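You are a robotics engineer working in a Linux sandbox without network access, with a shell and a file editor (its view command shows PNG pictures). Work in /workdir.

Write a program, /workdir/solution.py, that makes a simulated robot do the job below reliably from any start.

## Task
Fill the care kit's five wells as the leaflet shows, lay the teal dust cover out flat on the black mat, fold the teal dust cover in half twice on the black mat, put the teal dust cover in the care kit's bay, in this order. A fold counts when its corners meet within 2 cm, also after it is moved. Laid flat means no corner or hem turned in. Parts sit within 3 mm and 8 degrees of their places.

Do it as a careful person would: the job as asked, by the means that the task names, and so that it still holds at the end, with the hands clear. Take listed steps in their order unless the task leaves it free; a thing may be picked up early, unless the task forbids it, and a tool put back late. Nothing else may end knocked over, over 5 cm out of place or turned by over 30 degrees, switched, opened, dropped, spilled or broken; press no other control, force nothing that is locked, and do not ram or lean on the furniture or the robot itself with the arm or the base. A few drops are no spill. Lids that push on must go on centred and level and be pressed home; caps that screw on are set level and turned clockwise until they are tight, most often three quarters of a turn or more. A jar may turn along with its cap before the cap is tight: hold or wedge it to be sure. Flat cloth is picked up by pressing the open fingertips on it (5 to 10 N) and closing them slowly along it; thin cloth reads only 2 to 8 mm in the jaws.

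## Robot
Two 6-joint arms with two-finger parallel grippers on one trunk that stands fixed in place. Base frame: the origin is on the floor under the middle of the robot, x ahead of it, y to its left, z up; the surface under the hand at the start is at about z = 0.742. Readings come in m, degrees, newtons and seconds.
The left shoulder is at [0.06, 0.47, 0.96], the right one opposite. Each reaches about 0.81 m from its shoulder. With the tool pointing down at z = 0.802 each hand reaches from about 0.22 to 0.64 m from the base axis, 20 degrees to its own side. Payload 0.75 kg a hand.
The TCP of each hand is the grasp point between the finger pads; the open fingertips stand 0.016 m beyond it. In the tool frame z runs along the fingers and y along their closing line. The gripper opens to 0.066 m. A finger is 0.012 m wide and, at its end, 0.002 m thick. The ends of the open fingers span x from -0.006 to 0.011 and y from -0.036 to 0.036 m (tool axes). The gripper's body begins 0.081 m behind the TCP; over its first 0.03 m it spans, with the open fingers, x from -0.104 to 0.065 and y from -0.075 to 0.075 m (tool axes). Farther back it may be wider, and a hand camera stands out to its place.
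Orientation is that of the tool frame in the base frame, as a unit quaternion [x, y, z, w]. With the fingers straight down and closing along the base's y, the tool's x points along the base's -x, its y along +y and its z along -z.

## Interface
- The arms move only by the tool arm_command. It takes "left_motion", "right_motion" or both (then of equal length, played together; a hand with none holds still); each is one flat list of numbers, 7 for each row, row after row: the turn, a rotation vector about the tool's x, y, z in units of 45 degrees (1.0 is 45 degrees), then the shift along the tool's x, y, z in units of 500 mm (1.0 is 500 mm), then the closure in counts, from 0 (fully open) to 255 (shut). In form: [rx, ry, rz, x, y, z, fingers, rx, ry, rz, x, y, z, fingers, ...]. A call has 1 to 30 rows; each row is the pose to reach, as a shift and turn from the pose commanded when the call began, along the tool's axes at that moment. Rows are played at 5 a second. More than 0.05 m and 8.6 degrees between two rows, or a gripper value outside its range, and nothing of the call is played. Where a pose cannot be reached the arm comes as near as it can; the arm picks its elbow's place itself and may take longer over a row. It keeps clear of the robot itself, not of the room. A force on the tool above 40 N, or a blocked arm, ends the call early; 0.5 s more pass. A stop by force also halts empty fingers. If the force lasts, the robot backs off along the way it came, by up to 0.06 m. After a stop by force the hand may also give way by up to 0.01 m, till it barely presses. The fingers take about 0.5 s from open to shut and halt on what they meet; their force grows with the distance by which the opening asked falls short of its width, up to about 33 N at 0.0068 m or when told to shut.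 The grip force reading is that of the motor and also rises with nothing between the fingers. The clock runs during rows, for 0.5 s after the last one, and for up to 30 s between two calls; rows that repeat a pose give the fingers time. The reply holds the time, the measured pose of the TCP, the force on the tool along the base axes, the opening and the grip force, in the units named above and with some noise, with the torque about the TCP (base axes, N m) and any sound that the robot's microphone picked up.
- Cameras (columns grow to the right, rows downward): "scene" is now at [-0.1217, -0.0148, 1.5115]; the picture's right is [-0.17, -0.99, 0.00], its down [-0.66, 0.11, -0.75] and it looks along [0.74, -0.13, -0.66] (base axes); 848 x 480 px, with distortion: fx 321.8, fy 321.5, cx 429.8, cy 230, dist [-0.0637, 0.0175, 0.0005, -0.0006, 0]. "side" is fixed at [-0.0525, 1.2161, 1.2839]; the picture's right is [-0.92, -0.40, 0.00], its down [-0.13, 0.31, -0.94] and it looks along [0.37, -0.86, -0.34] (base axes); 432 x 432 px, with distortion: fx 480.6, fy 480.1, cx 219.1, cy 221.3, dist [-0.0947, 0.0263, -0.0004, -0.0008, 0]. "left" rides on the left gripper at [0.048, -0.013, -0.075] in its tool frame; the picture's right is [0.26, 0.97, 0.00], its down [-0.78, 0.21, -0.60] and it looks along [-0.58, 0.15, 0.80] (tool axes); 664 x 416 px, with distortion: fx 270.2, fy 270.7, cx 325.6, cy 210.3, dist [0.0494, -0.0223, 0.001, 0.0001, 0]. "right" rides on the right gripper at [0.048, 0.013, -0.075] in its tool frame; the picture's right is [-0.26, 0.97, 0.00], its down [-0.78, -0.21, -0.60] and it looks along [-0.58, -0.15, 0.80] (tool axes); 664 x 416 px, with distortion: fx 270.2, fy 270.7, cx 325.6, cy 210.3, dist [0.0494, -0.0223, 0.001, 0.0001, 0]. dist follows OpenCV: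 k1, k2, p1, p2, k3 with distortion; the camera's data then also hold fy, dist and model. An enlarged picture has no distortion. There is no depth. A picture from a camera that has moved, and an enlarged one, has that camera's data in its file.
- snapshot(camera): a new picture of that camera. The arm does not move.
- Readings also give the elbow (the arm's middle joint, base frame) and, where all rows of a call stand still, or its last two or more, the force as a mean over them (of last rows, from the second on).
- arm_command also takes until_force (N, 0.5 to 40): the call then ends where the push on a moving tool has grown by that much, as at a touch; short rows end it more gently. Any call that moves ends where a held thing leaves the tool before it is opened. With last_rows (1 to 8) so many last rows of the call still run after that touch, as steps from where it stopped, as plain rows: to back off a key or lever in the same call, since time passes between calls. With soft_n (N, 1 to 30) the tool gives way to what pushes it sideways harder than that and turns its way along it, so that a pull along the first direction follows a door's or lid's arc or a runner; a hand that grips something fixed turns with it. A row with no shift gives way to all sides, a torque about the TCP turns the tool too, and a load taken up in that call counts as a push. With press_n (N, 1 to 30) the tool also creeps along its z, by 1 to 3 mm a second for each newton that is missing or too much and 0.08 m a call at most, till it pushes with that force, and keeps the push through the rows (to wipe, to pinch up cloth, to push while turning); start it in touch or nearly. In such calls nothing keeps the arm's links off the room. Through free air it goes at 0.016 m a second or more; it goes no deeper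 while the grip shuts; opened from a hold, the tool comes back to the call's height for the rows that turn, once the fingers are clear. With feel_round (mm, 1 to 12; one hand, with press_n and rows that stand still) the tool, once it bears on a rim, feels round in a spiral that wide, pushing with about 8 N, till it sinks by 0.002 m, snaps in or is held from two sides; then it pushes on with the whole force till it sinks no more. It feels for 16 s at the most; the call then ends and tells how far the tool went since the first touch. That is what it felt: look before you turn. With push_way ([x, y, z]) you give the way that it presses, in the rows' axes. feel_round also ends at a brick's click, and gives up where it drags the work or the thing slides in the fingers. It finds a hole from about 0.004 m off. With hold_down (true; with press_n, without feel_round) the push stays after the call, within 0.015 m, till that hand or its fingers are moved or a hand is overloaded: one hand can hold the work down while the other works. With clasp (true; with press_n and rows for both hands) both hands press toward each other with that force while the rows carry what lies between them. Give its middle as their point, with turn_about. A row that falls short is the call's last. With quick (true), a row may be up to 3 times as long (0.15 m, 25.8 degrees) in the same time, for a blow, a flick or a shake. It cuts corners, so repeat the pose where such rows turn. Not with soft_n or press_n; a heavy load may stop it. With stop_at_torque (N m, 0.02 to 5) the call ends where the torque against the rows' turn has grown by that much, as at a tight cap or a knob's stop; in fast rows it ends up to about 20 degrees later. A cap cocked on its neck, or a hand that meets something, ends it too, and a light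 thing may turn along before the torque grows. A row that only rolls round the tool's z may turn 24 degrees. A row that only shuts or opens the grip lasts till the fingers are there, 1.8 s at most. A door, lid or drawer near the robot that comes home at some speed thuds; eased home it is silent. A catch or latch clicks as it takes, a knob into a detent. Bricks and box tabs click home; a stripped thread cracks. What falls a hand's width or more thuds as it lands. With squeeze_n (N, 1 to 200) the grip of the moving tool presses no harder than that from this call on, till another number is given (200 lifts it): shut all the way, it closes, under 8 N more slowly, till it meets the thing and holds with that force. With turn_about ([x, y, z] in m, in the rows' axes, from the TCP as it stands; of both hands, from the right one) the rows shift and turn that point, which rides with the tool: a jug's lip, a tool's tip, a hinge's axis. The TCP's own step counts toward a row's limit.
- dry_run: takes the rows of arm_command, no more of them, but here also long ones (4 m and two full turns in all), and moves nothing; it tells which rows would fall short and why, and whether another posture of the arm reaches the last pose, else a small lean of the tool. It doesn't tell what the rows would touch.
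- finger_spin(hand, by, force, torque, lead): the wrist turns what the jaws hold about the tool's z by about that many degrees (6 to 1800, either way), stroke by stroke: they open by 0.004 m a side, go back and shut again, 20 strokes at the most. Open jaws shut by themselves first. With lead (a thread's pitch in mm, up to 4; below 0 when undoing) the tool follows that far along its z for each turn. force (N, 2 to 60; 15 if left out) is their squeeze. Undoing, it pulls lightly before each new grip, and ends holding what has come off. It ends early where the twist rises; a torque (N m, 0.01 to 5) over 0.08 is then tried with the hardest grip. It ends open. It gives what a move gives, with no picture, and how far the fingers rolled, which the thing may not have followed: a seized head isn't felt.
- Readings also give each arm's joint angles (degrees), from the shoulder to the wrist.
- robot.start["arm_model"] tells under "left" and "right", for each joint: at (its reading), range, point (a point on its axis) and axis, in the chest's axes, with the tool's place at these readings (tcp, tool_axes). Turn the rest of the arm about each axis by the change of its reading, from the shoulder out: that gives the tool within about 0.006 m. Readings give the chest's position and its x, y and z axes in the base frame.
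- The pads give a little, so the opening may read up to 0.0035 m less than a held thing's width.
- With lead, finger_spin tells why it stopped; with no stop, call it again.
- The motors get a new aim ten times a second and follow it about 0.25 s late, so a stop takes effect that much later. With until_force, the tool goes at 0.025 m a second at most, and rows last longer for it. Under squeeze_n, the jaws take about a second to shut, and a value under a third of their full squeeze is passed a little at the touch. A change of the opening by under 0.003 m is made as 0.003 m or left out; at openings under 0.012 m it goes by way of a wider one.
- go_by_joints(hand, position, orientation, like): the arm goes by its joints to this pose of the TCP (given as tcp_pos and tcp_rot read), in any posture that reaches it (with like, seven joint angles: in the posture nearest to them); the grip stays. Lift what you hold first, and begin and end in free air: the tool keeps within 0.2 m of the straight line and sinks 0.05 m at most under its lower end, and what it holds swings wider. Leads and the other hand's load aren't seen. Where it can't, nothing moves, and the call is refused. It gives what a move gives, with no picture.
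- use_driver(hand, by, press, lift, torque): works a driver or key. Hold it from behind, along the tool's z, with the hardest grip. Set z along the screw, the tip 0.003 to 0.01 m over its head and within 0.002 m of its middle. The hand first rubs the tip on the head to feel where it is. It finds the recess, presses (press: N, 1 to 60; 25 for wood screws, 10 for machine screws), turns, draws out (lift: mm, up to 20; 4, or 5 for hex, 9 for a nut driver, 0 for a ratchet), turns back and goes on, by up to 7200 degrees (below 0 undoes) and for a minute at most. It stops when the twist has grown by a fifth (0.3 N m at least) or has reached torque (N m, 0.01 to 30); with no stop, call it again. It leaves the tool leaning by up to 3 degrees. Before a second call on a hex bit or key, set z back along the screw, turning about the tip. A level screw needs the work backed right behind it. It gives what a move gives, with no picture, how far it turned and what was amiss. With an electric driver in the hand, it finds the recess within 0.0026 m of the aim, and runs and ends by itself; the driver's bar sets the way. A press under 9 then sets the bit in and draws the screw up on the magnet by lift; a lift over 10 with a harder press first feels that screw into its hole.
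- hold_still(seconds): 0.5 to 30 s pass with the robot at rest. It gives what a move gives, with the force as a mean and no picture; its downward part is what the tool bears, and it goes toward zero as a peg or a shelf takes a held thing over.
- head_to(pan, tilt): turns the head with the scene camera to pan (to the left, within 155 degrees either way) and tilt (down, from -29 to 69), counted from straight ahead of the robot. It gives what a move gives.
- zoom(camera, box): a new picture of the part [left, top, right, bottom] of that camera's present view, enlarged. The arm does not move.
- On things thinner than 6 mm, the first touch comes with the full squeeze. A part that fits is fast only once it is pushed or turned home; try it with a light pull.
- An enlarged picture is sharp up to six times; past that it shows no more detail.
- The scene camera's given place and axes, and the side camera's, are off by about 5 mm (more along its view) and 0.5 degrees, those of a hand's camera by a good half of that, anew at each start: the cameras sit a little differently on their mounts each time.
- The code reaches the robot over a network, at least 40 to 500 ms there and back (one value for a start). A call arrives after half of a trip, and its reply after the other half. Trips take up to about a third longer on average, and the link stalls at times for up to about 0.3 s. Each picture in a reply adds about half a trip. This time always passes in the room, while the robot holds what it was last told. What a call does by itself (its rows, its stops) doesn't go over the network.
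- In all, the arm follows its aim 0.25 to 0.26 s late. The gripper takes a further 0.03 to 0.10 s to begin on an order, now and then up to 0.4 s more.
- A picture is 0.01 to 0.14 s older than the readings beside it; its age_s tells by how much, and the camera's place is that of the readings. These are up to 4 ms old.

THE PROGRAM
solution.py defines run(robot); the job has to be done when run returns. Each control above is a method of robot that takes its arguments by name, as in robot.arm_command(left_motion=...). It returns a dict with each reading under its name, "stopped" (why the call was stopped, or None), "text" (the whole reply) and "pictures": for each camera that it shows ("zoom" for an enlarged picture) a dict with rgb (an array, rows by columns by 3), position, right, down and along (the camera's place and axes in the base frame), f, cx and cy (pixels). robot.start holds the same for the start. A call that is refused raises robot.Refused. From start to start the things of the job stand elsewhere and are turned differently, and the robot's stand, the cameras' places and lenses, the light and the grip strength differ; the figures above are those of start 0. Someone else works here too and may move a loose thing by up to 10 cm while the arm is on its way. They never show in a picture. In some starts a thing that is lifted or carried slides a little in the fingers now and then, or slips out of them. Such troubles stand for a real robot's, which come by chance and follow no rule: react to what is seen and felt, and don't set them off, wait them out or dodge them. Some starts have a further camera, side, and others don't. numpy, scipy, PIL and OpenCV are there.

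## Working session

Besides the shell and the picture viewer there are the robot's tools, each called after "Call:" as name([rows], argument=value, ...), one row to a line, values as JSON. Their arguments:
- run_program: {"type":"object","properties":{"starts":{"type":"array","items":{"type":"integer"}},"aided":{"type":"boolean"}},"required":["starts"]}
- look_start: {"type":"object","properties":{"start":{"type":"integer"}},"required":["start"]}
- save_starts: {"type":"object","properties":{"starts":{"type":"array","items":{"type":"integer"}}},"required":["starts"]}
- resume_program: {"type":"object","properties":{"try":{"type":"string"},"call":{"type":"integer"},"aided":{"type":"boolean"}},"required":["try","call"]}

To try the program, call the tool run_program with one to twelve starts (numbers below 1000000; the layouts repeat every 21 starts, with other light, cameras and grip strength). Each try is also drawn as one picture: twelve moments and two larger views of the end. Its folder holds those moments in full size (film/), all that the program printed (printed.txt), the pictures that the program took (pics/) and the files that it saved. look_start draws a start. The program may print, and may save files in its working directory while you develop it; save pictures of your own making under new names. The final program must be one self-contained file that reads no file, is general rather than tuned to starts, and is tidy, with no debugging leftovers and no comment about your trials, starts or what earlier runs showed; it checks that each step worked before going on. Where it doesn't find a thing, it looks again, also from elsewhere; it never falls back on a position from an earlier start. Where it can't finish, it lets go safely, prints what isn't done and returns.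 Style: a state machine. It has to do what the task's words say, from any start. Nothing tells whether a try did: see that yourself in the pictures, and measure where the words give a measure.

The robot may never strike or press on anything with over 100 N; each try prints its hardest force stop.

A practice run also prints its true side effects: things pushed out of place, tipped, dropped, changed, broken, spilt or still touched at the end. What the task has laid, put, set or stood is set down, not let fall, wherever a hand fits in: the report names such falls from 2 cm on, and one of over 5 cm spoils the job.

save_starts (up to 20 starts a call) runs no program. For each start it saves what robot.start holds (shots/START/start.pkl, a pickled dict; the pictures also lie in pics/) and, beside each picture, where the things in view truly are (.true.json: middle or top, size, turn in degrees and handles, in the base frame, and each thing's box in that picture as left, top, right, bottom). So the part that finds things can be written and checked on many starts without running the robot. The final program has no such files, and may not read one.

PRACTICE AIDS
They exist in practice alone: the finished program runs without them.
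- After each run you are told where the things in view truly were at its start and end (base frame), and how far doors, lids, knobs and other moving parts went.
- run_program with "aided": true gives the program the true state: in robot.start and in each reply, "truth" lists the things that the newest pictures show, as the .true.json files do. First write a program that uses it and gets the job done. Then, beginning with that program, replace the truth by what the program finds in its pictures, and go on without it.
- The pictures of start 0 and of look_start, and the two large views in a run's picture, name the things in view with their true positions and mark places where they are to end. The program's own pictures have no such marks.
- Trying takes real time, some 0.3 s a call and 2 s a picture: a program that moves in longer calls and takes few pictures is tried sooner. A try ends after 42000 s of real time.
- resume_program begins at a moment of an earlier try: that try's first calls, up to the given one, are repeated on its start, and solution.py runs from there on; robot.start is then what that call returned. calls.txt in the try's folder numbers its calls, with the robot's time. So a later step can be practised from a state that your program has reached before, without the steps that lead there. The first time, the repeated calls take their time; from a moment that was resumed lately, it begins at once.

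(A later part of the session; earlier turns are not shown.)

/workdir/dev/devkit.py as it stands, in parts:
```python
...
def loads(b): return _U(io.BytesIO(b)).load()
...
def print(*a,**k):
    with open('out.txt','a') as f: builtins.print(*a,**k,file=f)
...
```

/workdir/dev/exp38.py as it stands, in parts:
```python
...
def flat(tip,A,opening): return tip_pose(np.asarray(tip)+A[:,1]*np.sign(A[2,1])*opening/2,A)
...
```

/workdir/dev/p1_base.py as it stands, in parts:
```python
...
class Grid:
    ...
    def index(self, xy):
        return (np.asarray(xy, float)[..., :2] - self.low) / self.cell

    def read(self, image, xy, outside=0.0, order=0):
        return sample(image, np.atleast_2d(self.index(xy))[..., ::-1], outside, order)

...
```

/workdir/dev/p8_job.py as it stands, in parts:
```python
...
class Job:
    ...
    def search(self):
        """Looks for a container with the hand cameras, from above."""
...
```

```bash
cd /workdir/dev; cat p2_arm.py
```

```text
# ---------------------------------------------------------------- arms

JOINTS = [0, 1, 3, 4, 5, 6]
WRIST_BACK = 0.2  # from the TCP back to the wrist
ELBOW_STRAIGHT = math.radians(11)


class Arm:
    """Kinematics of one arm, as its motors read it and as it truly stands.

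    The fit holds: six joint offsets, a turn and a shift of the arm's foot, a turn and a shift of the
    hand camera on its mount, and the flex of elbow and wrist under the arm's weight.
    """

    FIT_MEAN = np.r_[np.zeros(18), -0.001, -0.002]
    FIT_SPREAD = np.r_[[0.02, 0.01, 0.01, 0.06, 0.02, 0.02], [0.008] * 3, [0.008] * 3, [0.004] * 3, [0.002] * 3,
                       0.0005, 0.001]

    def __init__(self, name, start):
        model, chest = start["arm_model"][name], np.array(start["chest position"], float)
        frame = np.array(start["chest axes"], float).T
        self.name = name
        self.zero = np.radians(np.array(model["at"], float)[JOINTS])
        self.limits = np.radians(np.array(model["range"], float)[JOINTS])
        self.points = np.array(model["point"], float)[JOINTS] @ frame.T + chest
        self.axes = unit(np.array(model["axis"], float)[JOINTS]) @ frame.T
        self.tcp = frame @ model["tcp"] + chest
        self.tool = Rotation.from_matrix(frame @ np.array(model["tool_axes"], float).T).as_matrix()
        self.shoulder = self.points[1]
        self.fit = self.FIT_MEAN.copy()
        self.grip = 0.0
        self.read(start)
        self.aim, self.adrift = self.q.copy(), True

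    def read(self, reply):
        rough = np.radians(np.array(reply[self.name + "_joint angles"], float)[JOINTS])
        self.read_pos = np.array(reply[self.name + "_tcp_pos"], float)
        pos, axes, points, ways = self.chain(rough)
        shift = self.jacobian(pos, points, ways)[:3]
        self.q = rough + shift.T @ np.linalg.solve(shift @ shift.T + 1e-3 * np.eye(3), self.read_pos - pos)
        self.read_axes = self.chain(self.q)[1]
        self.opening = reply[self.name + "_width"]
        self.force = np.array(reply[self.name + "_wrist_force"], float)

    def chain(self, q):
        """Tool pose, joint places and joint axes for the joint angles q."""
        turn, shift = np.eye(3), np.zeros(3)
        points, ways = np.empty((6, 3)), np.empty((6, 3))
        for j in range(6):
            points[j], ways[j] = turn @ self.points[j] + shift, turn @ self.axes[j]
            turn = turn @ rot(self.axes[j] * (q[j] - self.zero[j]))
            shift = points[j] - turn @ self.points[j]
        return turn @ self.tcp + shift, turn @ self.tool, points, ways

    @staticmethod
    def jacobian(pos, points, ways):
        return np.vstack([cross(ways, pos - points).T, ways.T])

    @staticmethod
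    def load(pos, points, ways):
        """Rough torque of the arm's own weight on each joint."""
        middles = np.array([points[1] + points[2], points[2] + points[4], points[4] + pos]) / 2
        carried = np.array([[1, 1, 1], [1, 1, 1], [0, 1, 1], [0, 0, 1], [0, 0, 1], [0, 0, 1]]) * [7.8, 7.8, 8.8]
        lever = carried @ middles - carried.sum(1)[:, None] * points
        return lever[:, 0] * ways[:, 1] - lever[:, 1] * ways[:, 0]

    def true_chain(self, q, fit=None):
        fit = self.fit if fit is None else fit
        pos, _, points, ways = self.chain(q)
        flex = self.load(pos, points, ways) * [0, 0, fit[18], 0, fit[19], 0]
        pos, axes, points, ways = self.chain(q + fit[:6] + flex)
        turn = rot(fit[6:9])
        shift = self.shoulder + fit[9:12] - turn @ self.shoulder
        return turn @ pos + shift, turn @ axes, points @ turn.T + shift, ways @ turn.T

    @property
    def pose(self):
        return self.true_chain(self.q)[:2]

    @property
    def tip(self):
        pos, axes = self.pose
        return pos + axes @ TIP

    def camera_pose(self, q, mount, fit=None):
        """True pose of the hand camera, whose stated place in the tool frame is mount."""
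        fit = self.fit if fit is None else fit
        pos, axes = self.true_chain(q, fit)[:2]
        return axes @ rot(fit[12:15]) @ mount[0], pos + axes @ (mount[1] + fit[15:18])

    def solve(self, pos, axes, q):
        """Joint readings, near q, at which the tool truly has this pose; None where it is out of reach."""
        q = np.array(q, float)
        for _ in range(25):
            now, now_axes, points, ways = self.true_chain(q)
            error = np.r_[pos - now, cv2.Rodrigues(axes @ now_axes.T)[0].ravel()]
            if abs(error).max() < 5e-5:
                free = (q > self.limits[:, 0] + 0.05).all() and (q < self.limits[:, 1] - 0.05).all()
                return q if free and q[2] > ELBOW_STRAIGHT + 0.15 else None
            jac = self.jacobian(now, points, ways)
            step = np.linalg.solve(jac.T @ jac + 1e-6 * np.eye(6), jac.T @ error)
            q += step * min(1.0, 0.4 / abs(step).max())
        return None

    def stretch(self, pos, axes):
        """Distance from the shoulder to the wrist, with a surcharge for a low wrist; beyond 0.59 it is out of reach."""
        wrist = pos - WRIST_BACK * axes[:, 2] - self.shoulder
        return length(wrist) + 0.27 * max(-wrist[2], 0.0)

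    def bearing(self, pos):
        return heading(np.asarray(pos)[:2] - self.shoulder[:2])

    def guess(self, pos, axes):
        """Joint angles near the pose, with the elbow up and the forearm not rolled."""
        side, wrist = SIDE[self.name], pos - WRIST_BACK * axes[:, 2] - self.shoulder
        bearing = heading(wrist)
        half = math.acos(min(length(wrist) / 0.606, 0.99))
        rise = math.atan2(wrist[2], length(wrist[:2]))
        lift, bend = math.pi / 2 - rise - half - ELBOW_STRAIGHT, 2 * half + ELBOW_STRAIGHT
        tilt = math.atan2(axes[:2, 2] @ way(bearing), -axes[2, 2])
        roll = wrap(heading(axes[:2, 1]) - 90 - bearing)
        return np.array([-side * math.radians(bearing), lift, bend, 0.0, math.pi - lift - bend - tilt,
                         side * math.radians(roll)])

    def posture(self, pos, axes):
        """Joint readings for the pose, or None."""
        if not 0.2 < self.stretch(pos, axes) < 0.6:
            return None
        return self.solve(pos, axes, self.guess(pos, axes))

    def play(self, q):
        """How far each joint sags beyond its aim, and how far friction lets it trail."""
        pos, _, points, ways = self.chain(q)
        load = self.load(pos, points, ways)
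        sag = np.array([0, 0.18 * load[1], 0.1 * load[2], 0, 0, 0])
        trail = np.array([0.16, 0.35 + 0.1 * abs(load[1]), 0.45, 0.22, 0.25, 0.25])
        return np.radians(sag), np.radians(trail)


def tip_pose(tip, axes):
    """The tool pose that puts the fingers' ends at tip."""
    return np.asarray(tip, float) - axes @ TIP, axes


def blend(start, goal, share):
    """The pose part of the way between two poses."""
    return start[0] + (goal[0] - start[0]) * share, start[1] @ rot(rotvec(start[1].T @ goal[1]) * share)


def counts(opening):
    return float(np.clip(255 * (1 - opening / FULL_OPENING), 0, 255))


class Rig:
    """The robot's controls, in true coordinates and with the joints' sag and friction made up for."""

    def __init__(self, robot):
        self.robot = robot
        self.arms = {name: Arm(name, robot.start) for name in HANDS}
        self.stopped = None
        self.head_turn, self.head_shift = np.eye(3), np.zeros(3)
        self.head = None

    def __getitem__(self, name):
        return self.arms[name]

    def note(self, reply):
        for arm in self.arms.values():
            arm.read(reply)
        self.stopped = reply["stopped"] or ("out of reach" if "out of reach" in reply.get("text", "") else None)
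        return reply

    def wait(self, seconds):
        self.note(self.robot.hold_still(seconds=seconds))

    def jump(self, name, q):
        """Goes to a posture by the joints, in free air; after it the arm's aim is known exactly."""
        arm = self[name]
        aim = q - arm.play(q)[0]
        pos, axes = arm.chain(aim)[:2]
        like = np.insert(np.degrees(aim), 2, 0.0)
        self.note(self.robot.go_by_joints(hand=name, position=pos.tolist(), like=like.tolist(),
                                          orientation=Rotation.from_matrix(axes).as_quat().tolist()))
        arm.aim, arm.adrift = aim, False

    def arrive(self, postures):
        """Checks, in free air, that the hands have come to the ends of these tracks, and sets them right if not."""
        for name, track in postures.items():
            arm, limit = self[name], self[name].play(track[-1])[1] + 0.028
            if (abs(arm.q - track[-1]) > limit).any():
                hook("astray", self, name, track[-1])
                self.jump(name, track[-1])
                if (abs(arm.q - track[-1]) > 1.5 * limit).any():
                    raise Trouble(f"the {name} hand is held up on its way")

    def motion(self, name, rows):
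        """Rows of joint aims and a grip, in the form that the robot takes."""
        origin, frame = self[name].chain(self[name].aim)[:2]
        poses = [self[name].chain(row)[:2] for row in rows]
        return np.ravel([np.r_[np.degrees(rotvec(frame.T @ axes)) / 45, (pos - origin) @ frame / 0.5, row[6]]
                         for (pos, axes), row in zip(poses, rows)]).tolist()

    def allows(self, name, postures):
        """True unless the robot would hold the arm back on this track, for the sake of its own body."""
        rows = self.aims(name, postures)
        rows = rows[::-math.ceil(len(rows) / 30)][::-1]
        return "fall short" not in self.robot.dry_run(**{name + "_motion": self.motion(name, rows)})["text"]

    def send(self, tracks, **options):
        """Plays rows of joint aims and a grip, one list for each hand. False if the robot stopped early."""
        rows = {name: [np.r_[self[name].aim, self[name].grip]] for name in tracks}
        for k in range(len(next(iter(tracks.values())))):
            parts = 1
            for name, track in tracks.items():
                before, after = self[name].chain(rows[name][-1]), self[name].chain(track[k])
                turn = math.degrees(length(rotvec(before[1].T @ after[1])))
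                parts = max(parts, math.ceil(length(after[0] - before[0]) / 0.048), math.ceil(turn / 8.3))
            for name, track in tracks.items():
                rows[name] += list(np.linspace(rows[name][-1], track[k], parts + 1)[1:])
        total = len(next(iter(rows.values()))) - 1
        size = math.ceil(total / math.ceil(total / 30))
        for first in range(1, total + 1, size):
            motions = {name + "_motion": self.motion(name, track[first:first + size]) for name, track in rows.items()}
            self.note(self.robot.arm_command(**motions, **options))
            for name, track in rows.items():
                arm, last = self[name], track[first:first + size][-1]
                arm.aim, arm.grip = last[:6], last[6]
                if self.stopped:
                    arm.aim, arm.adrift = arm.q - arm.play(arm.q)[0], True
            if self.stopped:
                return False
        return True

    def trace(self, paths, speed, spin, begin=None):
        """Joint readings, row by row, that take each hand along its path of poses; the hands keep in step."""
        postures = {name: [begin[name] if begin else self[name].q] for name in paths}
        now = {name: self[name].true_chain(postures[name][0])[:2] for name in paths}
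        legs = len(next(iter(paths.values())))
        spans = []
        for leg in range(legs):
            span = 1e-6
            for name, path in paths.items():
                start, goal = path[leg - 1] if leg else now[name], path[leg]
                span = max(span, length(goal[0] - start[0]) / speed,
                           math.degrees(length(rotvec(start[1].T @ goal[1]))) / spin)
            spans.append(span)
        times = np.r_[0, np.cumsum(spans)]
        for moment in np.linspace(0, times[-1], max(1, math.ceil(times[-1] / 0.2)) + 1)[1:]:
            leg = min(int(np.searchsorted(times, moment)) - 1, legs - 1)
            for name, path in paths.items():
                pose = blend(path[leg - 1] if leg else now[name], path[leg], (moment - times[leg]) / spans[leg])
                q = self[name].solve(*pose, postures[name][-1])
                if q is None:
                    raise Trouble(f"the {name} hand cannot reach {np.round(pose[0], 3)}")
                postures[name].append(q)
        return postures

    def aims(self, name, postures, opening=None):
        """Rows that lead each joint by as much as it will trail."""
        arm, rows = self[name], []
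        grips = np.linspace(arm.grip, arm.grip if opening is None else counts(opening), len(postures))[1:]
        for before, q, closure in zip(postures, postures[1:], grips):
            sag, trail = arm.play(q)
            rows.append(np.r_[q - sag + trail * np.clip((q - before) / 0.0008, -1, 1), closure])
        return rows

    def move(self, paths, speed=0.18, spin=36.0, opening=None, **options):
        """Takes hands along straight legs through the given true poses. False if the robot stopped early."""
        return self.follow(self.trace(paths, speed, spin), opening, **options)

    def follow(self, postures, opening=None, **options):
        openings = opening if isinstance(opening, dict) else dict.fromkeys(postures, opening)
        return self.send({name: self.aims(name, track, openings[name]) for name, track in postures.items()}, **options)

    def creep(self, name, goal, rows=1):
        """Rows to a near goal that lead each joint by as much as it trails now, if it goes on the same way."""
        arm = self[name]
        q = arm.solve(*goal, arm.q)
        if q is None:
            raise Trouble(f"the {name} hand cannot reach {np.round(goal[0], 3)}")
        sag, trail = arm.play(arm.q)
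        error = q - arm.q
        lead = (arm.aim + sag - arm.q) * np.sign(error)
        lead = np.where(lead > 0.5 * trail, np.minimum(lead, 2 * trail), 0.85 * trail) * np.sign(error)
        return [np.r_[np.where(abs(error) > 0.0006, step - arm.play(step)[0] + lead, arm.aim), arm.grip]
                for step in np.linspace(arm.q, q, rows + 1)[1:]]

    def settle(self, goals, within=0.0008, tries=4):
        """Works off what is left between the hands and their goals, in free air."""
        for _ in range(tries):
            tracks = {name: self.creep(name, (pos, axes)) for name, (pos, axes) in goals.items()
                      if length(self[name].pose[0] - pos) > within or length(rotvec(self[name].pose[1].T @ axes)) > 0.012}
            if not tracks or not self.send(tracks):
                return

    def jaws(self, names, opening, rows=1, **options):
        """Changes the opening over so many rows while the arms hold their aims."""
        tracks = {name: [np.r_[self[name].aim, closure]
                         for closure in np.linspace(self[name].grip, counts(opening), rows + 1)[1:]] for name in names}
        return self.send(tracks, **options)

    def turn_head(self, pan, tilt):
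        self.note(self.robot.head_to(pan=pan, tilt=tilt))
        self.wait(0.5)

    def _true_camera(self, name, picture):
        camera = Camera(picture)
        if name == "scene":
            return camera.placed(camera.axes @ self.head_turn, camera.pos + camera.axes @ self.head_shift)
        arm = self[name]
        camera.mount = arm.read_axes.T @ camera.axes, (camera.pos - arm.read_pos) @ arm.read_axes
        camera.q, camera.opening = arm.q, arm.opening
        camera.axes, camera.pos = arm.camera_pose(arm.q, camera.mount)
        return camera

    def look(self, name):
        camera = self._true_camera(name, self.robot.snapshot(camera=name)["pictures"][name])
        if name == "scene":
            self.head = camera
        return camera

    def enlarge(self, points, margin=6):
        """An enlarged picture from the head camera that holds all these points."""
        pixels = self.head.pixel(points)
        low = np.clip(pixels.min(0) - margin, 0, self.head.size - 21)
        high = np.clip(pixels.max(0) + margin, low + 20, self.head.size - 1)
        reply = self.robot.zoom(camera="scene", box=[int(v) for v in (*low, *high)])
        return self._true_camera("scene", reply["pictures"]["zoom"])
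```

```bash
cd /workdir; grep -l "jib" dev/exp*.py dev/old* ; grep -l JIB runs/*/out.txt | head -20
```

```text
dev/exp27.py
dev/exp30.py
dev/exp31.py
dev/exp33.py
dev/old_p8_jib.txt
runs/056_start10/out.txt
runs/057_start13/out.txt
runs/058_start2/out.txt
runs/059_start2/out.txt
runs/060_start10/out.txt
runs/061_start13/out.txt
runs/062_start10/out.txt
runs/063_start13/out.txt
runs/064_start1/out.txt
runs/064_start11/out.txt
runs/064_start3/out.txt
runs/064_start4/out.txt
runs/064_start6/out.txt
runs/064_start8/out.txt
runs/064_start9/out.txt
runs/065_start10/out.txt
runs/066_start10/out.txtgrep: dev/old: Is a directory
```

```bash
cd /workdir; cat > dev/an86.py <<'E'
import re,glob,sys,numpy as np,json
for fn in sorted(glob.glob('/workdir/runs/08[2-6]_start*/out.txt')):
    T=open(fn).read().split('\n'); flat=None; pin=[]
    for l in T:
        if l.startswith('SEE inspect'):
            m=re.search(r'(\[\[.*\]\])',l); flat=np.array(json.loads(m.group(1))) if m else None; pin=[]
        if 'PINCH' in l: pin.append(re.sub(r'.*PINCH (.).*az (\S+) tilt (\S+).*',r'\1\2/\3',l))
        if l.startswith('G hanging') or l.startswith('G strip'):
            C=np.array(json.loads(re.search(r'rel (\[\[.*\]\])',l).group(1)),float)
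            if flat is None: continue
            o=[int(np.argmax(flat[:,:2]@v)) for v in ((-1,1),(1,1),(1,-1),(-1,-1))]
            side=1 if flat[:,1].mean()>0 else -1
            C=C[o]; 
            tf,bf,tn,bn=(C[0],C[1],C[3],C[2]) if side>0 else (C[3],C[2],C[0],C[1])
            a=np.radians(12*side); F=np.array([[np.cos(a),np.sin(a),0],[-side*np.sin(a),side*np.cos(a),0],[0,0,1]])
            if 'hanging' in l: h=(F@(tn-bn)).round().astype(int),(F@(tf-bf)).round().astype(int)
            else: print(fn[14:25].ljust(11),'hang near',h[0],'far',h[1],'| strip near',(F@(tn-bn)).round().astype(int),'far',(F@(tf-bf)).round().astype(int),pin[-2:],l[l.index(' w '):])
E
python3 dev/an86.py
```

```text
083_start10 hang near [12 47 -2] far [ 8  5 31] | strip near [ 2  8 26] far [  7 -21   4] ['l-92/0', 'r-92/0']  w [2.0, 2.4]
083_start14 hang near [  5  50 -14] far [ 1  9 33] | strip near [-10  11  28] far [  2 -29   0] ['l-90/0', 'r-90/0']  w [2.2, 2.2]
083_start16 hang near [-2 47 -5] far [-3  6  1] | strip near [-7  7  9] far [-4 15  0] ['l-89/0', 'r-89/0']  w [2.4, 2.4]
083_start4/ hang near [ 1  8 40] far [25 36 13] | strip near [ -3 -29  13] far [ 19 -26  17] ['l-89/0', 'r-89/0']  w [2.4, 2.7]
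083_start5/ hang near [-6 59  1] far [ 8  5 32] | strip near [ 1  4 14] far [  7 -16  -5] ['l-91/0', 'r-91/0']  w [2.4, 2.4]
083_start9/ hang near [ 3 45 -2] far [ 8  9 33] | strip near [ 3  4 17] far [  6 -21  -2] ['l94/0', 'r94/0']  w [2.5, 2.2]
086_start10 hang near [-3 26  0] far [-3 12  1] | strip near [3 5 7] far [-3 14  5] ['l-89/0', 'r-89/0']  w [2.0, 2.0]
086_start12 hang near [ 2 40  5] far [18 31 16] | strip near [8 5 8] far [26 -3  4] ['l-94/0', 'r-94/0']  w [2.4, 2.3]
086_start13 hang near [-13   4  36] far [-11  12  -7] | strip near [-10 -22  -5] far [-10  19   0] ['l88/0', 'r88/10']  w [2.1, 2.6]
086_start13 hang near [ 7 33  8] far [17 23 16] | strip near [10  7  7] far [26 -1  0] ['l92/0', 'r92/0']  w [2.1, 2.3]
086_start16 hang near [ 0 12  5] far [ 2 20 -7] | strip near [3 3 1] far [2 5 2] ['l-90/0', 'r-90/0']  w [2.4, 2.2]
086_start16 hang near [-11  37  -1] far [-10   7  17] | strip near [-5  5 10] far [ 0 -1  1] ['l-87/0', 'r-87/0']  w [2.4, 2.2]
086_start2/ hang near [11 26  6] far [12  0 22] | strip near [10  1 28] far [ 13 -14  -3] ['l-91/20', 'r-91/0']  w [2.5, 2.2]
086_start3/ hang near [-1 45  0] far [-5 18  0] | strip near [-6  4 26] far [-7 12  7] ['l-83/0', 'r-83/0']  w [2.3, 2.1]
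086_start4/ hang near [ 0 24  5] far [ 2 29 -3] | strip near [ 0  7 -1] far [ 2 12  1] ['l-89/0', 'r-89/0']  w [2.4, 2.4]
086_start6/ hang near [-4 13 11] far [ 2 11 -3] | strip near [1 7 1] far [ 2 14  0] ['l93/0', 'r93/0']  w [2.2, 2.3]
086_start7/ hang near [-7 41 33] far [-19   6  -1] | strip near [-14 -34   3] far [-13  14  -2] ['l-90/0', 'r-90/0']  w [2.5, 2.2]
```

```bash
cd /workdir; cat > dev/an86b.py <<'E'
import re,glob,sys,numpy as np,json
for fn in sorted(glob.glob('/workdir/runs/08[3-6]_start*/out.txt')):
    T=open(fn).read().split('\n'); flat=None; pin=[]
    for l in T:
        if l.startswith('SEE inspect'):
            m=re.search(r'(\[\[.*\]\])',l); flat=np.array(json.loads(m.group(1))) if m else None; pin=[]
        if 'PINCH' in l: pin.append(np.array([float(v) for v in re.search(r'\[(.*?)\]',l).group(1).split()]))
        if l.startswith('G hanging') or l.startswith('G strip') or l.startswith('G half') or l.startswith('G ridge'):
            C=np.array(json.loads(re.search(r'rel (\[\[.*\]\])',l).group(1)),float)
            if flat is None: continue
            o=[int(np.argmax(flat[:,:2]@v)) for v in ((-1,1),(1,1),(1,-1),(-1,-1))]
            side=1 if flat[:,1].mean()>0 else -1
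            def four(C):
                C=C[o]; return (C[0],C[1],C[3],C[2]) if side>0 else (C[3],C[2],C[0],C[1])
            tf,bf,tn,bn=four(C); a=(tf+bf-tn-bn)[:2]; a/=np.linalg.norm(a)
            S=[round((tn-bn)[:2]@a),round((tf-bf)[:2]@a)]
            if 'ridge' in l:
                tf,bf,tn,bn=four(flat*1e3); a=(tf+bf-tn-bn)[:2]; a/=np.linalg.norm(a)
                out=[fn[14:25].ljust(11),'flat',[round((tn-bn)[:2]@a),round((tf-bf)[:2]@a)],'z',[round(v[2]-742) for v in (tn,bn,tf,bf)],'hems',round(np.linalg.norm(tf-tn)),round(np.linalg.norm(bf-bn)),round(np.linalg.norm(tn-bn)),round(np.linalg.norm(tf-bf))]
            out+=[l.split()[1],S]
            if 'strip' in l: print(*out)
E
python3 dev/an86b.py
```

```text
083_start10 flat [3, 6] z [11, 12, 7, 4] hems 427 423 305 314 ridge [-3, -2] half [1, 2] hanging [11, 8] strip [1, 7]
083_start14 flat [-16, -5] z [7, 19, 1, 13] hems 432 421 292 307 ridge [-18, -17] half [-8, -8] hanging [2, 0] strip [-10, 2]
083_start16 flat [-12, 3] z [4, 17, 1, 17] hems 438 423 298 306 ridge [-6, -4] half [-3, -2] hanging [-5, -3] strip [-7, -4]
083_start4/ flat [1, 36] z [1, 6, 7, 23] hems 437 403 316 289 ridge [8, 31] half [4, 25] hanging [1, 25] strip [-3, 20]
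083_start5/ flat [-8, 7] z [1, 11, 1, 15] hems 437 421 312 300 ridge [-5, -4] half [-1, 2] hanging [-5, 8] strip [1, 7]
083_start9/ flat [-9, 7] z [1, 22, 1, 25] hems 437 421 310 295 ridge [-9, -6] half [-2, 0] hanging [1, 8] strip [3, 6]
086_start10 flat [-6, 5] z [4, 22, 11, 12] hems 428 417 295 307 ridge [-8, -1] half [-7, 1] hanging [-4, -3] strip [3, -4]
086_start12 flat [-17, -2] z [1, 30, 3, 3] hems 437 423 289 313 ridge [1, 7] half [-3, 4] hanging [0, 16] strip [8, 26]
086_start13 flat [2, 13] z [1, 1, 2, 20] hems 437 426 309 305 ridge [2, 3] half [-3, -1] hanging [-14, -12] strip [-9, -11]
086_start13 flat [-4, 13] z [5, 1, 1, 14] hems 436 420 313 307 ridge [4, 8] half [1, 5] hanging [4, 15] strip [9, 26]
086_start16 flat [-7, 0] z [1, 14, 1, 9] hems 439 432 308 313 ridge [2, 2] half [0, 0] hanging [-1, 1] strip [3, 2]
086_start16 flat [-4, 8] z [2, 13, 1, 9] hems 433 421 301 311 ridge [-3, -3] half [-1, -1] hanging [-12, -10] strip [-5, 0]
086_start2/ flat [-3, 8] z [16, 12, 1, 2] hems 436 425 303 315 ridge [4, 7] half [3, 8] hanging [9, 12] strip [10, 14]
086_start3/ flat [-10, -7] z [12, 14, 16, 9] hems 425 422 313 311 ridge [-1, -6] half [0, -3] hanging [-3, -6] strip [-6, -7]
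086_start4/ flat [-7, -2] z [1, 11, 3, 1] hems 437 433 313 309 ridge [-3, 1] half [-5, 1] hanging [-1, 1] strip [0, 2]
086_start6/ flat [-2, 10] z [1, 21, 1, 17] hems 436 424 303 304 ridge [3, 6] half [3, 1] hanging [-5, 2] strip [1, 2]
086_start7/ flat [5, 5] z [1, 6, 1, 12] hems 432 432 299 313 ridge [4, 5] half [-2, -1] hanging [-9, -19] strip [-13, -14]
```

```bash
cd /workdir/dev; cat exp45.py | head -70; cat mock40.py; cat names.py; ls exp4*.py; grep -n "ARC" p*.py
```

```text
_hook=hook
def near_truth(job,p,d,r=70):
    C=mine(job); R=np.c_[(C[:,:2]-p)@np.array([d,normal_of(d)]).T,C[:,2]-MAT_Z]*1e3
    return {i:v.round().astype(int).tolist() for i,v in enumerate(R) if length(v)<r}
def outside_view(job,name,side,tag):
    out=unit(sum(job.outward(side))); arm=job.rig[name]
    try:
        travel(job.rig,{name:upright(arm,at(job.corners[side]+.02*out,MAT_Z+.085),heading(-out))},job.blocks,FULL_OPENING,.83)
        keep(job,job.rig.look(name),tag,corner=job.corners[side],side=side,ahead=job.ahead,mat=(job.mat.centre,job.mat.turn))
    except Trouble as e: print('view',e)
def hook(*a):
    try: hook1(*a)
    except Trouble as e: print('hook',e)
    except Exception:
        import traceback; print(traceback.format_exc())
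def hook1(kind,*a):
    if kind=='stroke':
        rig,S,tag=a
        if tag in('lifted','shut'):
            for n in S: keep(JOB,rig.look(n),tag+n[0])
        for n,s in S.items():
            if tag=='down': print('  STROKE',n,'out %.0f az %.0f tilt %d steep %.0f'%(heading(s.out),s.azimuth,s.tilt,np.degrees(s.steepest)),'corners',near_truth(JOB,s.corner,s.out))
            if tag=='shut': print('    shut tip',((rig[n].tip-at(s.pin,MAT_Z))*1e3).round(1),'w %.1f'%(rig[n].opening*1e3),near_truth(JOB,s.pin,s.out))
            if tag=='lifted': print('    lifted',n,'w %.1f z %.0f'%(rig[n].opening*1e3,(rig[n].tip[2]-MAT_Z)*1e3),near_truth(JOB,rig[n].tip[:2],s.out))
    elif kind=='picture': job,cam,tag=a; keep(job,cam,tag,corners=dict(job.corners),ahead=job.ahead,mat=(job.mat.centre,job.mat.turn))
    elif kind=='flat': job,c,t=a; print('  FLAT',[(near_truth(job,p,np.array([1.,0])),((q-p)*1e3).round().tolist()) for p,q in zip(c,t)])
    elif kind=='corner': job,n,seen=a; print('  corner',n,'moved',((seen-job.corners[n])*1e3).round(),near_truth(job,seen,np.array([1.,0]),50))
    elif kind=='landed':
        job,sides,tag=a
        if tag=='landed': job.rig.look('scene')
        else: job.see_near_hem(list(sides.values()))
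        for n,side in sides.items(): print('    %s %s tip'%(tag,side),((job.rig[n].tip-at(job.corners[side],MAT_Z))*1e3).round(),near_truth(job,job.corners[side],np.array([1.,0])))
        if tag=='ironed':
            for n,side in sides.items(): outside_view(job,n,side,'eye'+side[0])
    elif kind=='laid_in': job=a[0]; keep(job,job.rig.look('right'),'laid'); print('    laid',near_truth(job,job.rig['right'].tip[:2],way(-45),400))
    else: _hook(kind,*a)
def run(robot):
    global JOB
    spy,job,rig=quick_setup(robot); JOB=job; PICS.clear()
    if robot.start['t']>0:
        fresh=Job.__init__; d=dict(job.__dict__); r=job.rig
        for k,v in dict(ahead=None,corners=None).items(): job.__dict__.setdefault(k,v)
        st=job.kw.get('state','inspect')
        if st in('fold_once','flat'): st='inspect'
        drive(job,st,spy.t+300,('recover',)); return
    if drive(job,'next_item',450,('inspect',))!='inspect':
        job.blocks=dev_blocks(job)
    if drive(job,'inspect',spy.t+280,('fold_once',))=='fold_once': drive(job,'fold_once',spy.t+250,('recover',))
from mock import *
G=off.__dict__
Rig.enlarge=lambda *a:None; Rig.look=lambda *a:None
G['print']=lambda *a,**k:None
DECK=Block((0,0),.895,half=(.157,.8))
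def report(m,job,k0,s0):
    T=m.trace[k0:] or [m.q]; P=[{h:m.A[h].chain(r[h])[:2] for h in HANDS} for r in T]
    g=min((hand_gap(p[h],.0,[b]),h+str(j),i) for i,p in enumerate(P) for h in HANDS for j,b in enumerate(job.blocks)); B=[between_hands(*p.values(),0.) for p in P]; b=min(B)
    d=min((least_gap([DECK],p[h][0]+np.vstack([BODY_POINTS,finger_points(.02)])@p[h][1].T),h,i) for i,p in enumerate(P) for h in HANDS)
    print('  ',s0,'t%.0f gap %.3f %s %d'%(m.t,*g),'between %.0f at %d/%d deck %.3f %s %d'%(b*1e3,np.argmin(B),len(B),*d),*['%s dq4 %.2f q5 %.2f q6 %.2f q4 %.2f minstr %.2f'%(h,abs(np.diff([r[h][3] for r in T+T[-1:]])).max(),min(abs(r[h][4]) for r in T),max(abs(r[h][5]) for r in T),max(abs(r[h][3]) for r in T),min(m.A[h].stretch(*p[h]) for p in P)) for h in HANDS])
if __name__=='__main__':
  def hk(kind,*a):
    if kind=='laid': print('      laid',[(h,round(heading(a[0].rig[h].pose[1][:,2])),round(np.degrees(np.arcsin(-a[0].rig[h].pose[1][2,2])))) for h in HANDS])
  G['hook']=hk
  for roll in (30,60):
   G['ROLL']=roll
   for c in (.12,.07,-.08,-.18):
    for shape in 'LRN':
     m,job=make(0,c); y=c-.015*np.sign(c)+.005
     P={'L':np.array([[.58,y+.25],[.345,y-.115],[.58,y-.24]]),'R':np.array([[.58,y+.24],[.345,y+.115],[.58,y-.25]]),'N':rect(.305,.56,y-.21,y+.22)}[shape]
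     def see(tag): job.cloth=find_cloth(top_camera(P,c)); return job.cloth
     job.see_cloth=see; print('==',roll,c,shape)
     try:
        st=job.inspect()
        if st!='lay_out': print('  no pair',st,[round(h[0],2) for h in job.cloth.long_hems()]); continue
        if shape=='N': job.span=DIAGONAL_SPAN
        k0=len(m.trace); job.lay_out(); report(m,job,k0,'lay')
     except Exception: traceback.print_exc(limit=-2)
import symtable,builtins,sys,ast
src=open('/workdir/solution.py').read(); t=symtable.symtable(src,'s','exec')
top={s.get_name() for s in t.get_symbols() if s.is_assigned() or s.is_imported() or s.is_namespace()}; used=set()
def walk(x):
    for s in x.get_symbols():
        if s.is_global() and s.is_assigned(): top.add(s.get_name())
        if s.is_referenced() and (s.is_global() or x is t): used.add(s.get_name())
    for c in x.get_children(): walk(c)
walk(t)
print('undefined',sorted(n for n in used-top if not hasattr(builtins,n)))
if len(sys.argv)>1:
    print('unused',sorted(top-used))
    tree=ast.parse(src); attrs={n.attr for n in ast.walk(tree) if isinstance(n,ast.Attribute) and isinstance(n.ctx,ast.Load)}|{n.value for n in ast.walk(tree) if isinstance(n,ast.Constant) and isinstance(n.value,str)}
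    print('unused methods',[f.name for c in ast.walk(tree) if isinstance(c,ast.ClassDef) for f in c.body if isinstance(f,ast.FunctionDef) and f.name not in attrs and f.name[:2]!='__'])
exp4.py
exp40.py
exp41.py
exp42.py
exp43.py
exp44.py
exp45.py
p7_pinch.py:9:ARC = ((0.06, 0.38), (0.2, 0.8), (0.5, 1.0), (0.72, 0.8), (0.87, 0.42), (0.955, 0.16), (1.0, 0.0))
p7_stroke.py:110:                           turn * min(1.0, 1.15 * share)) for share, rise in ARC]
```

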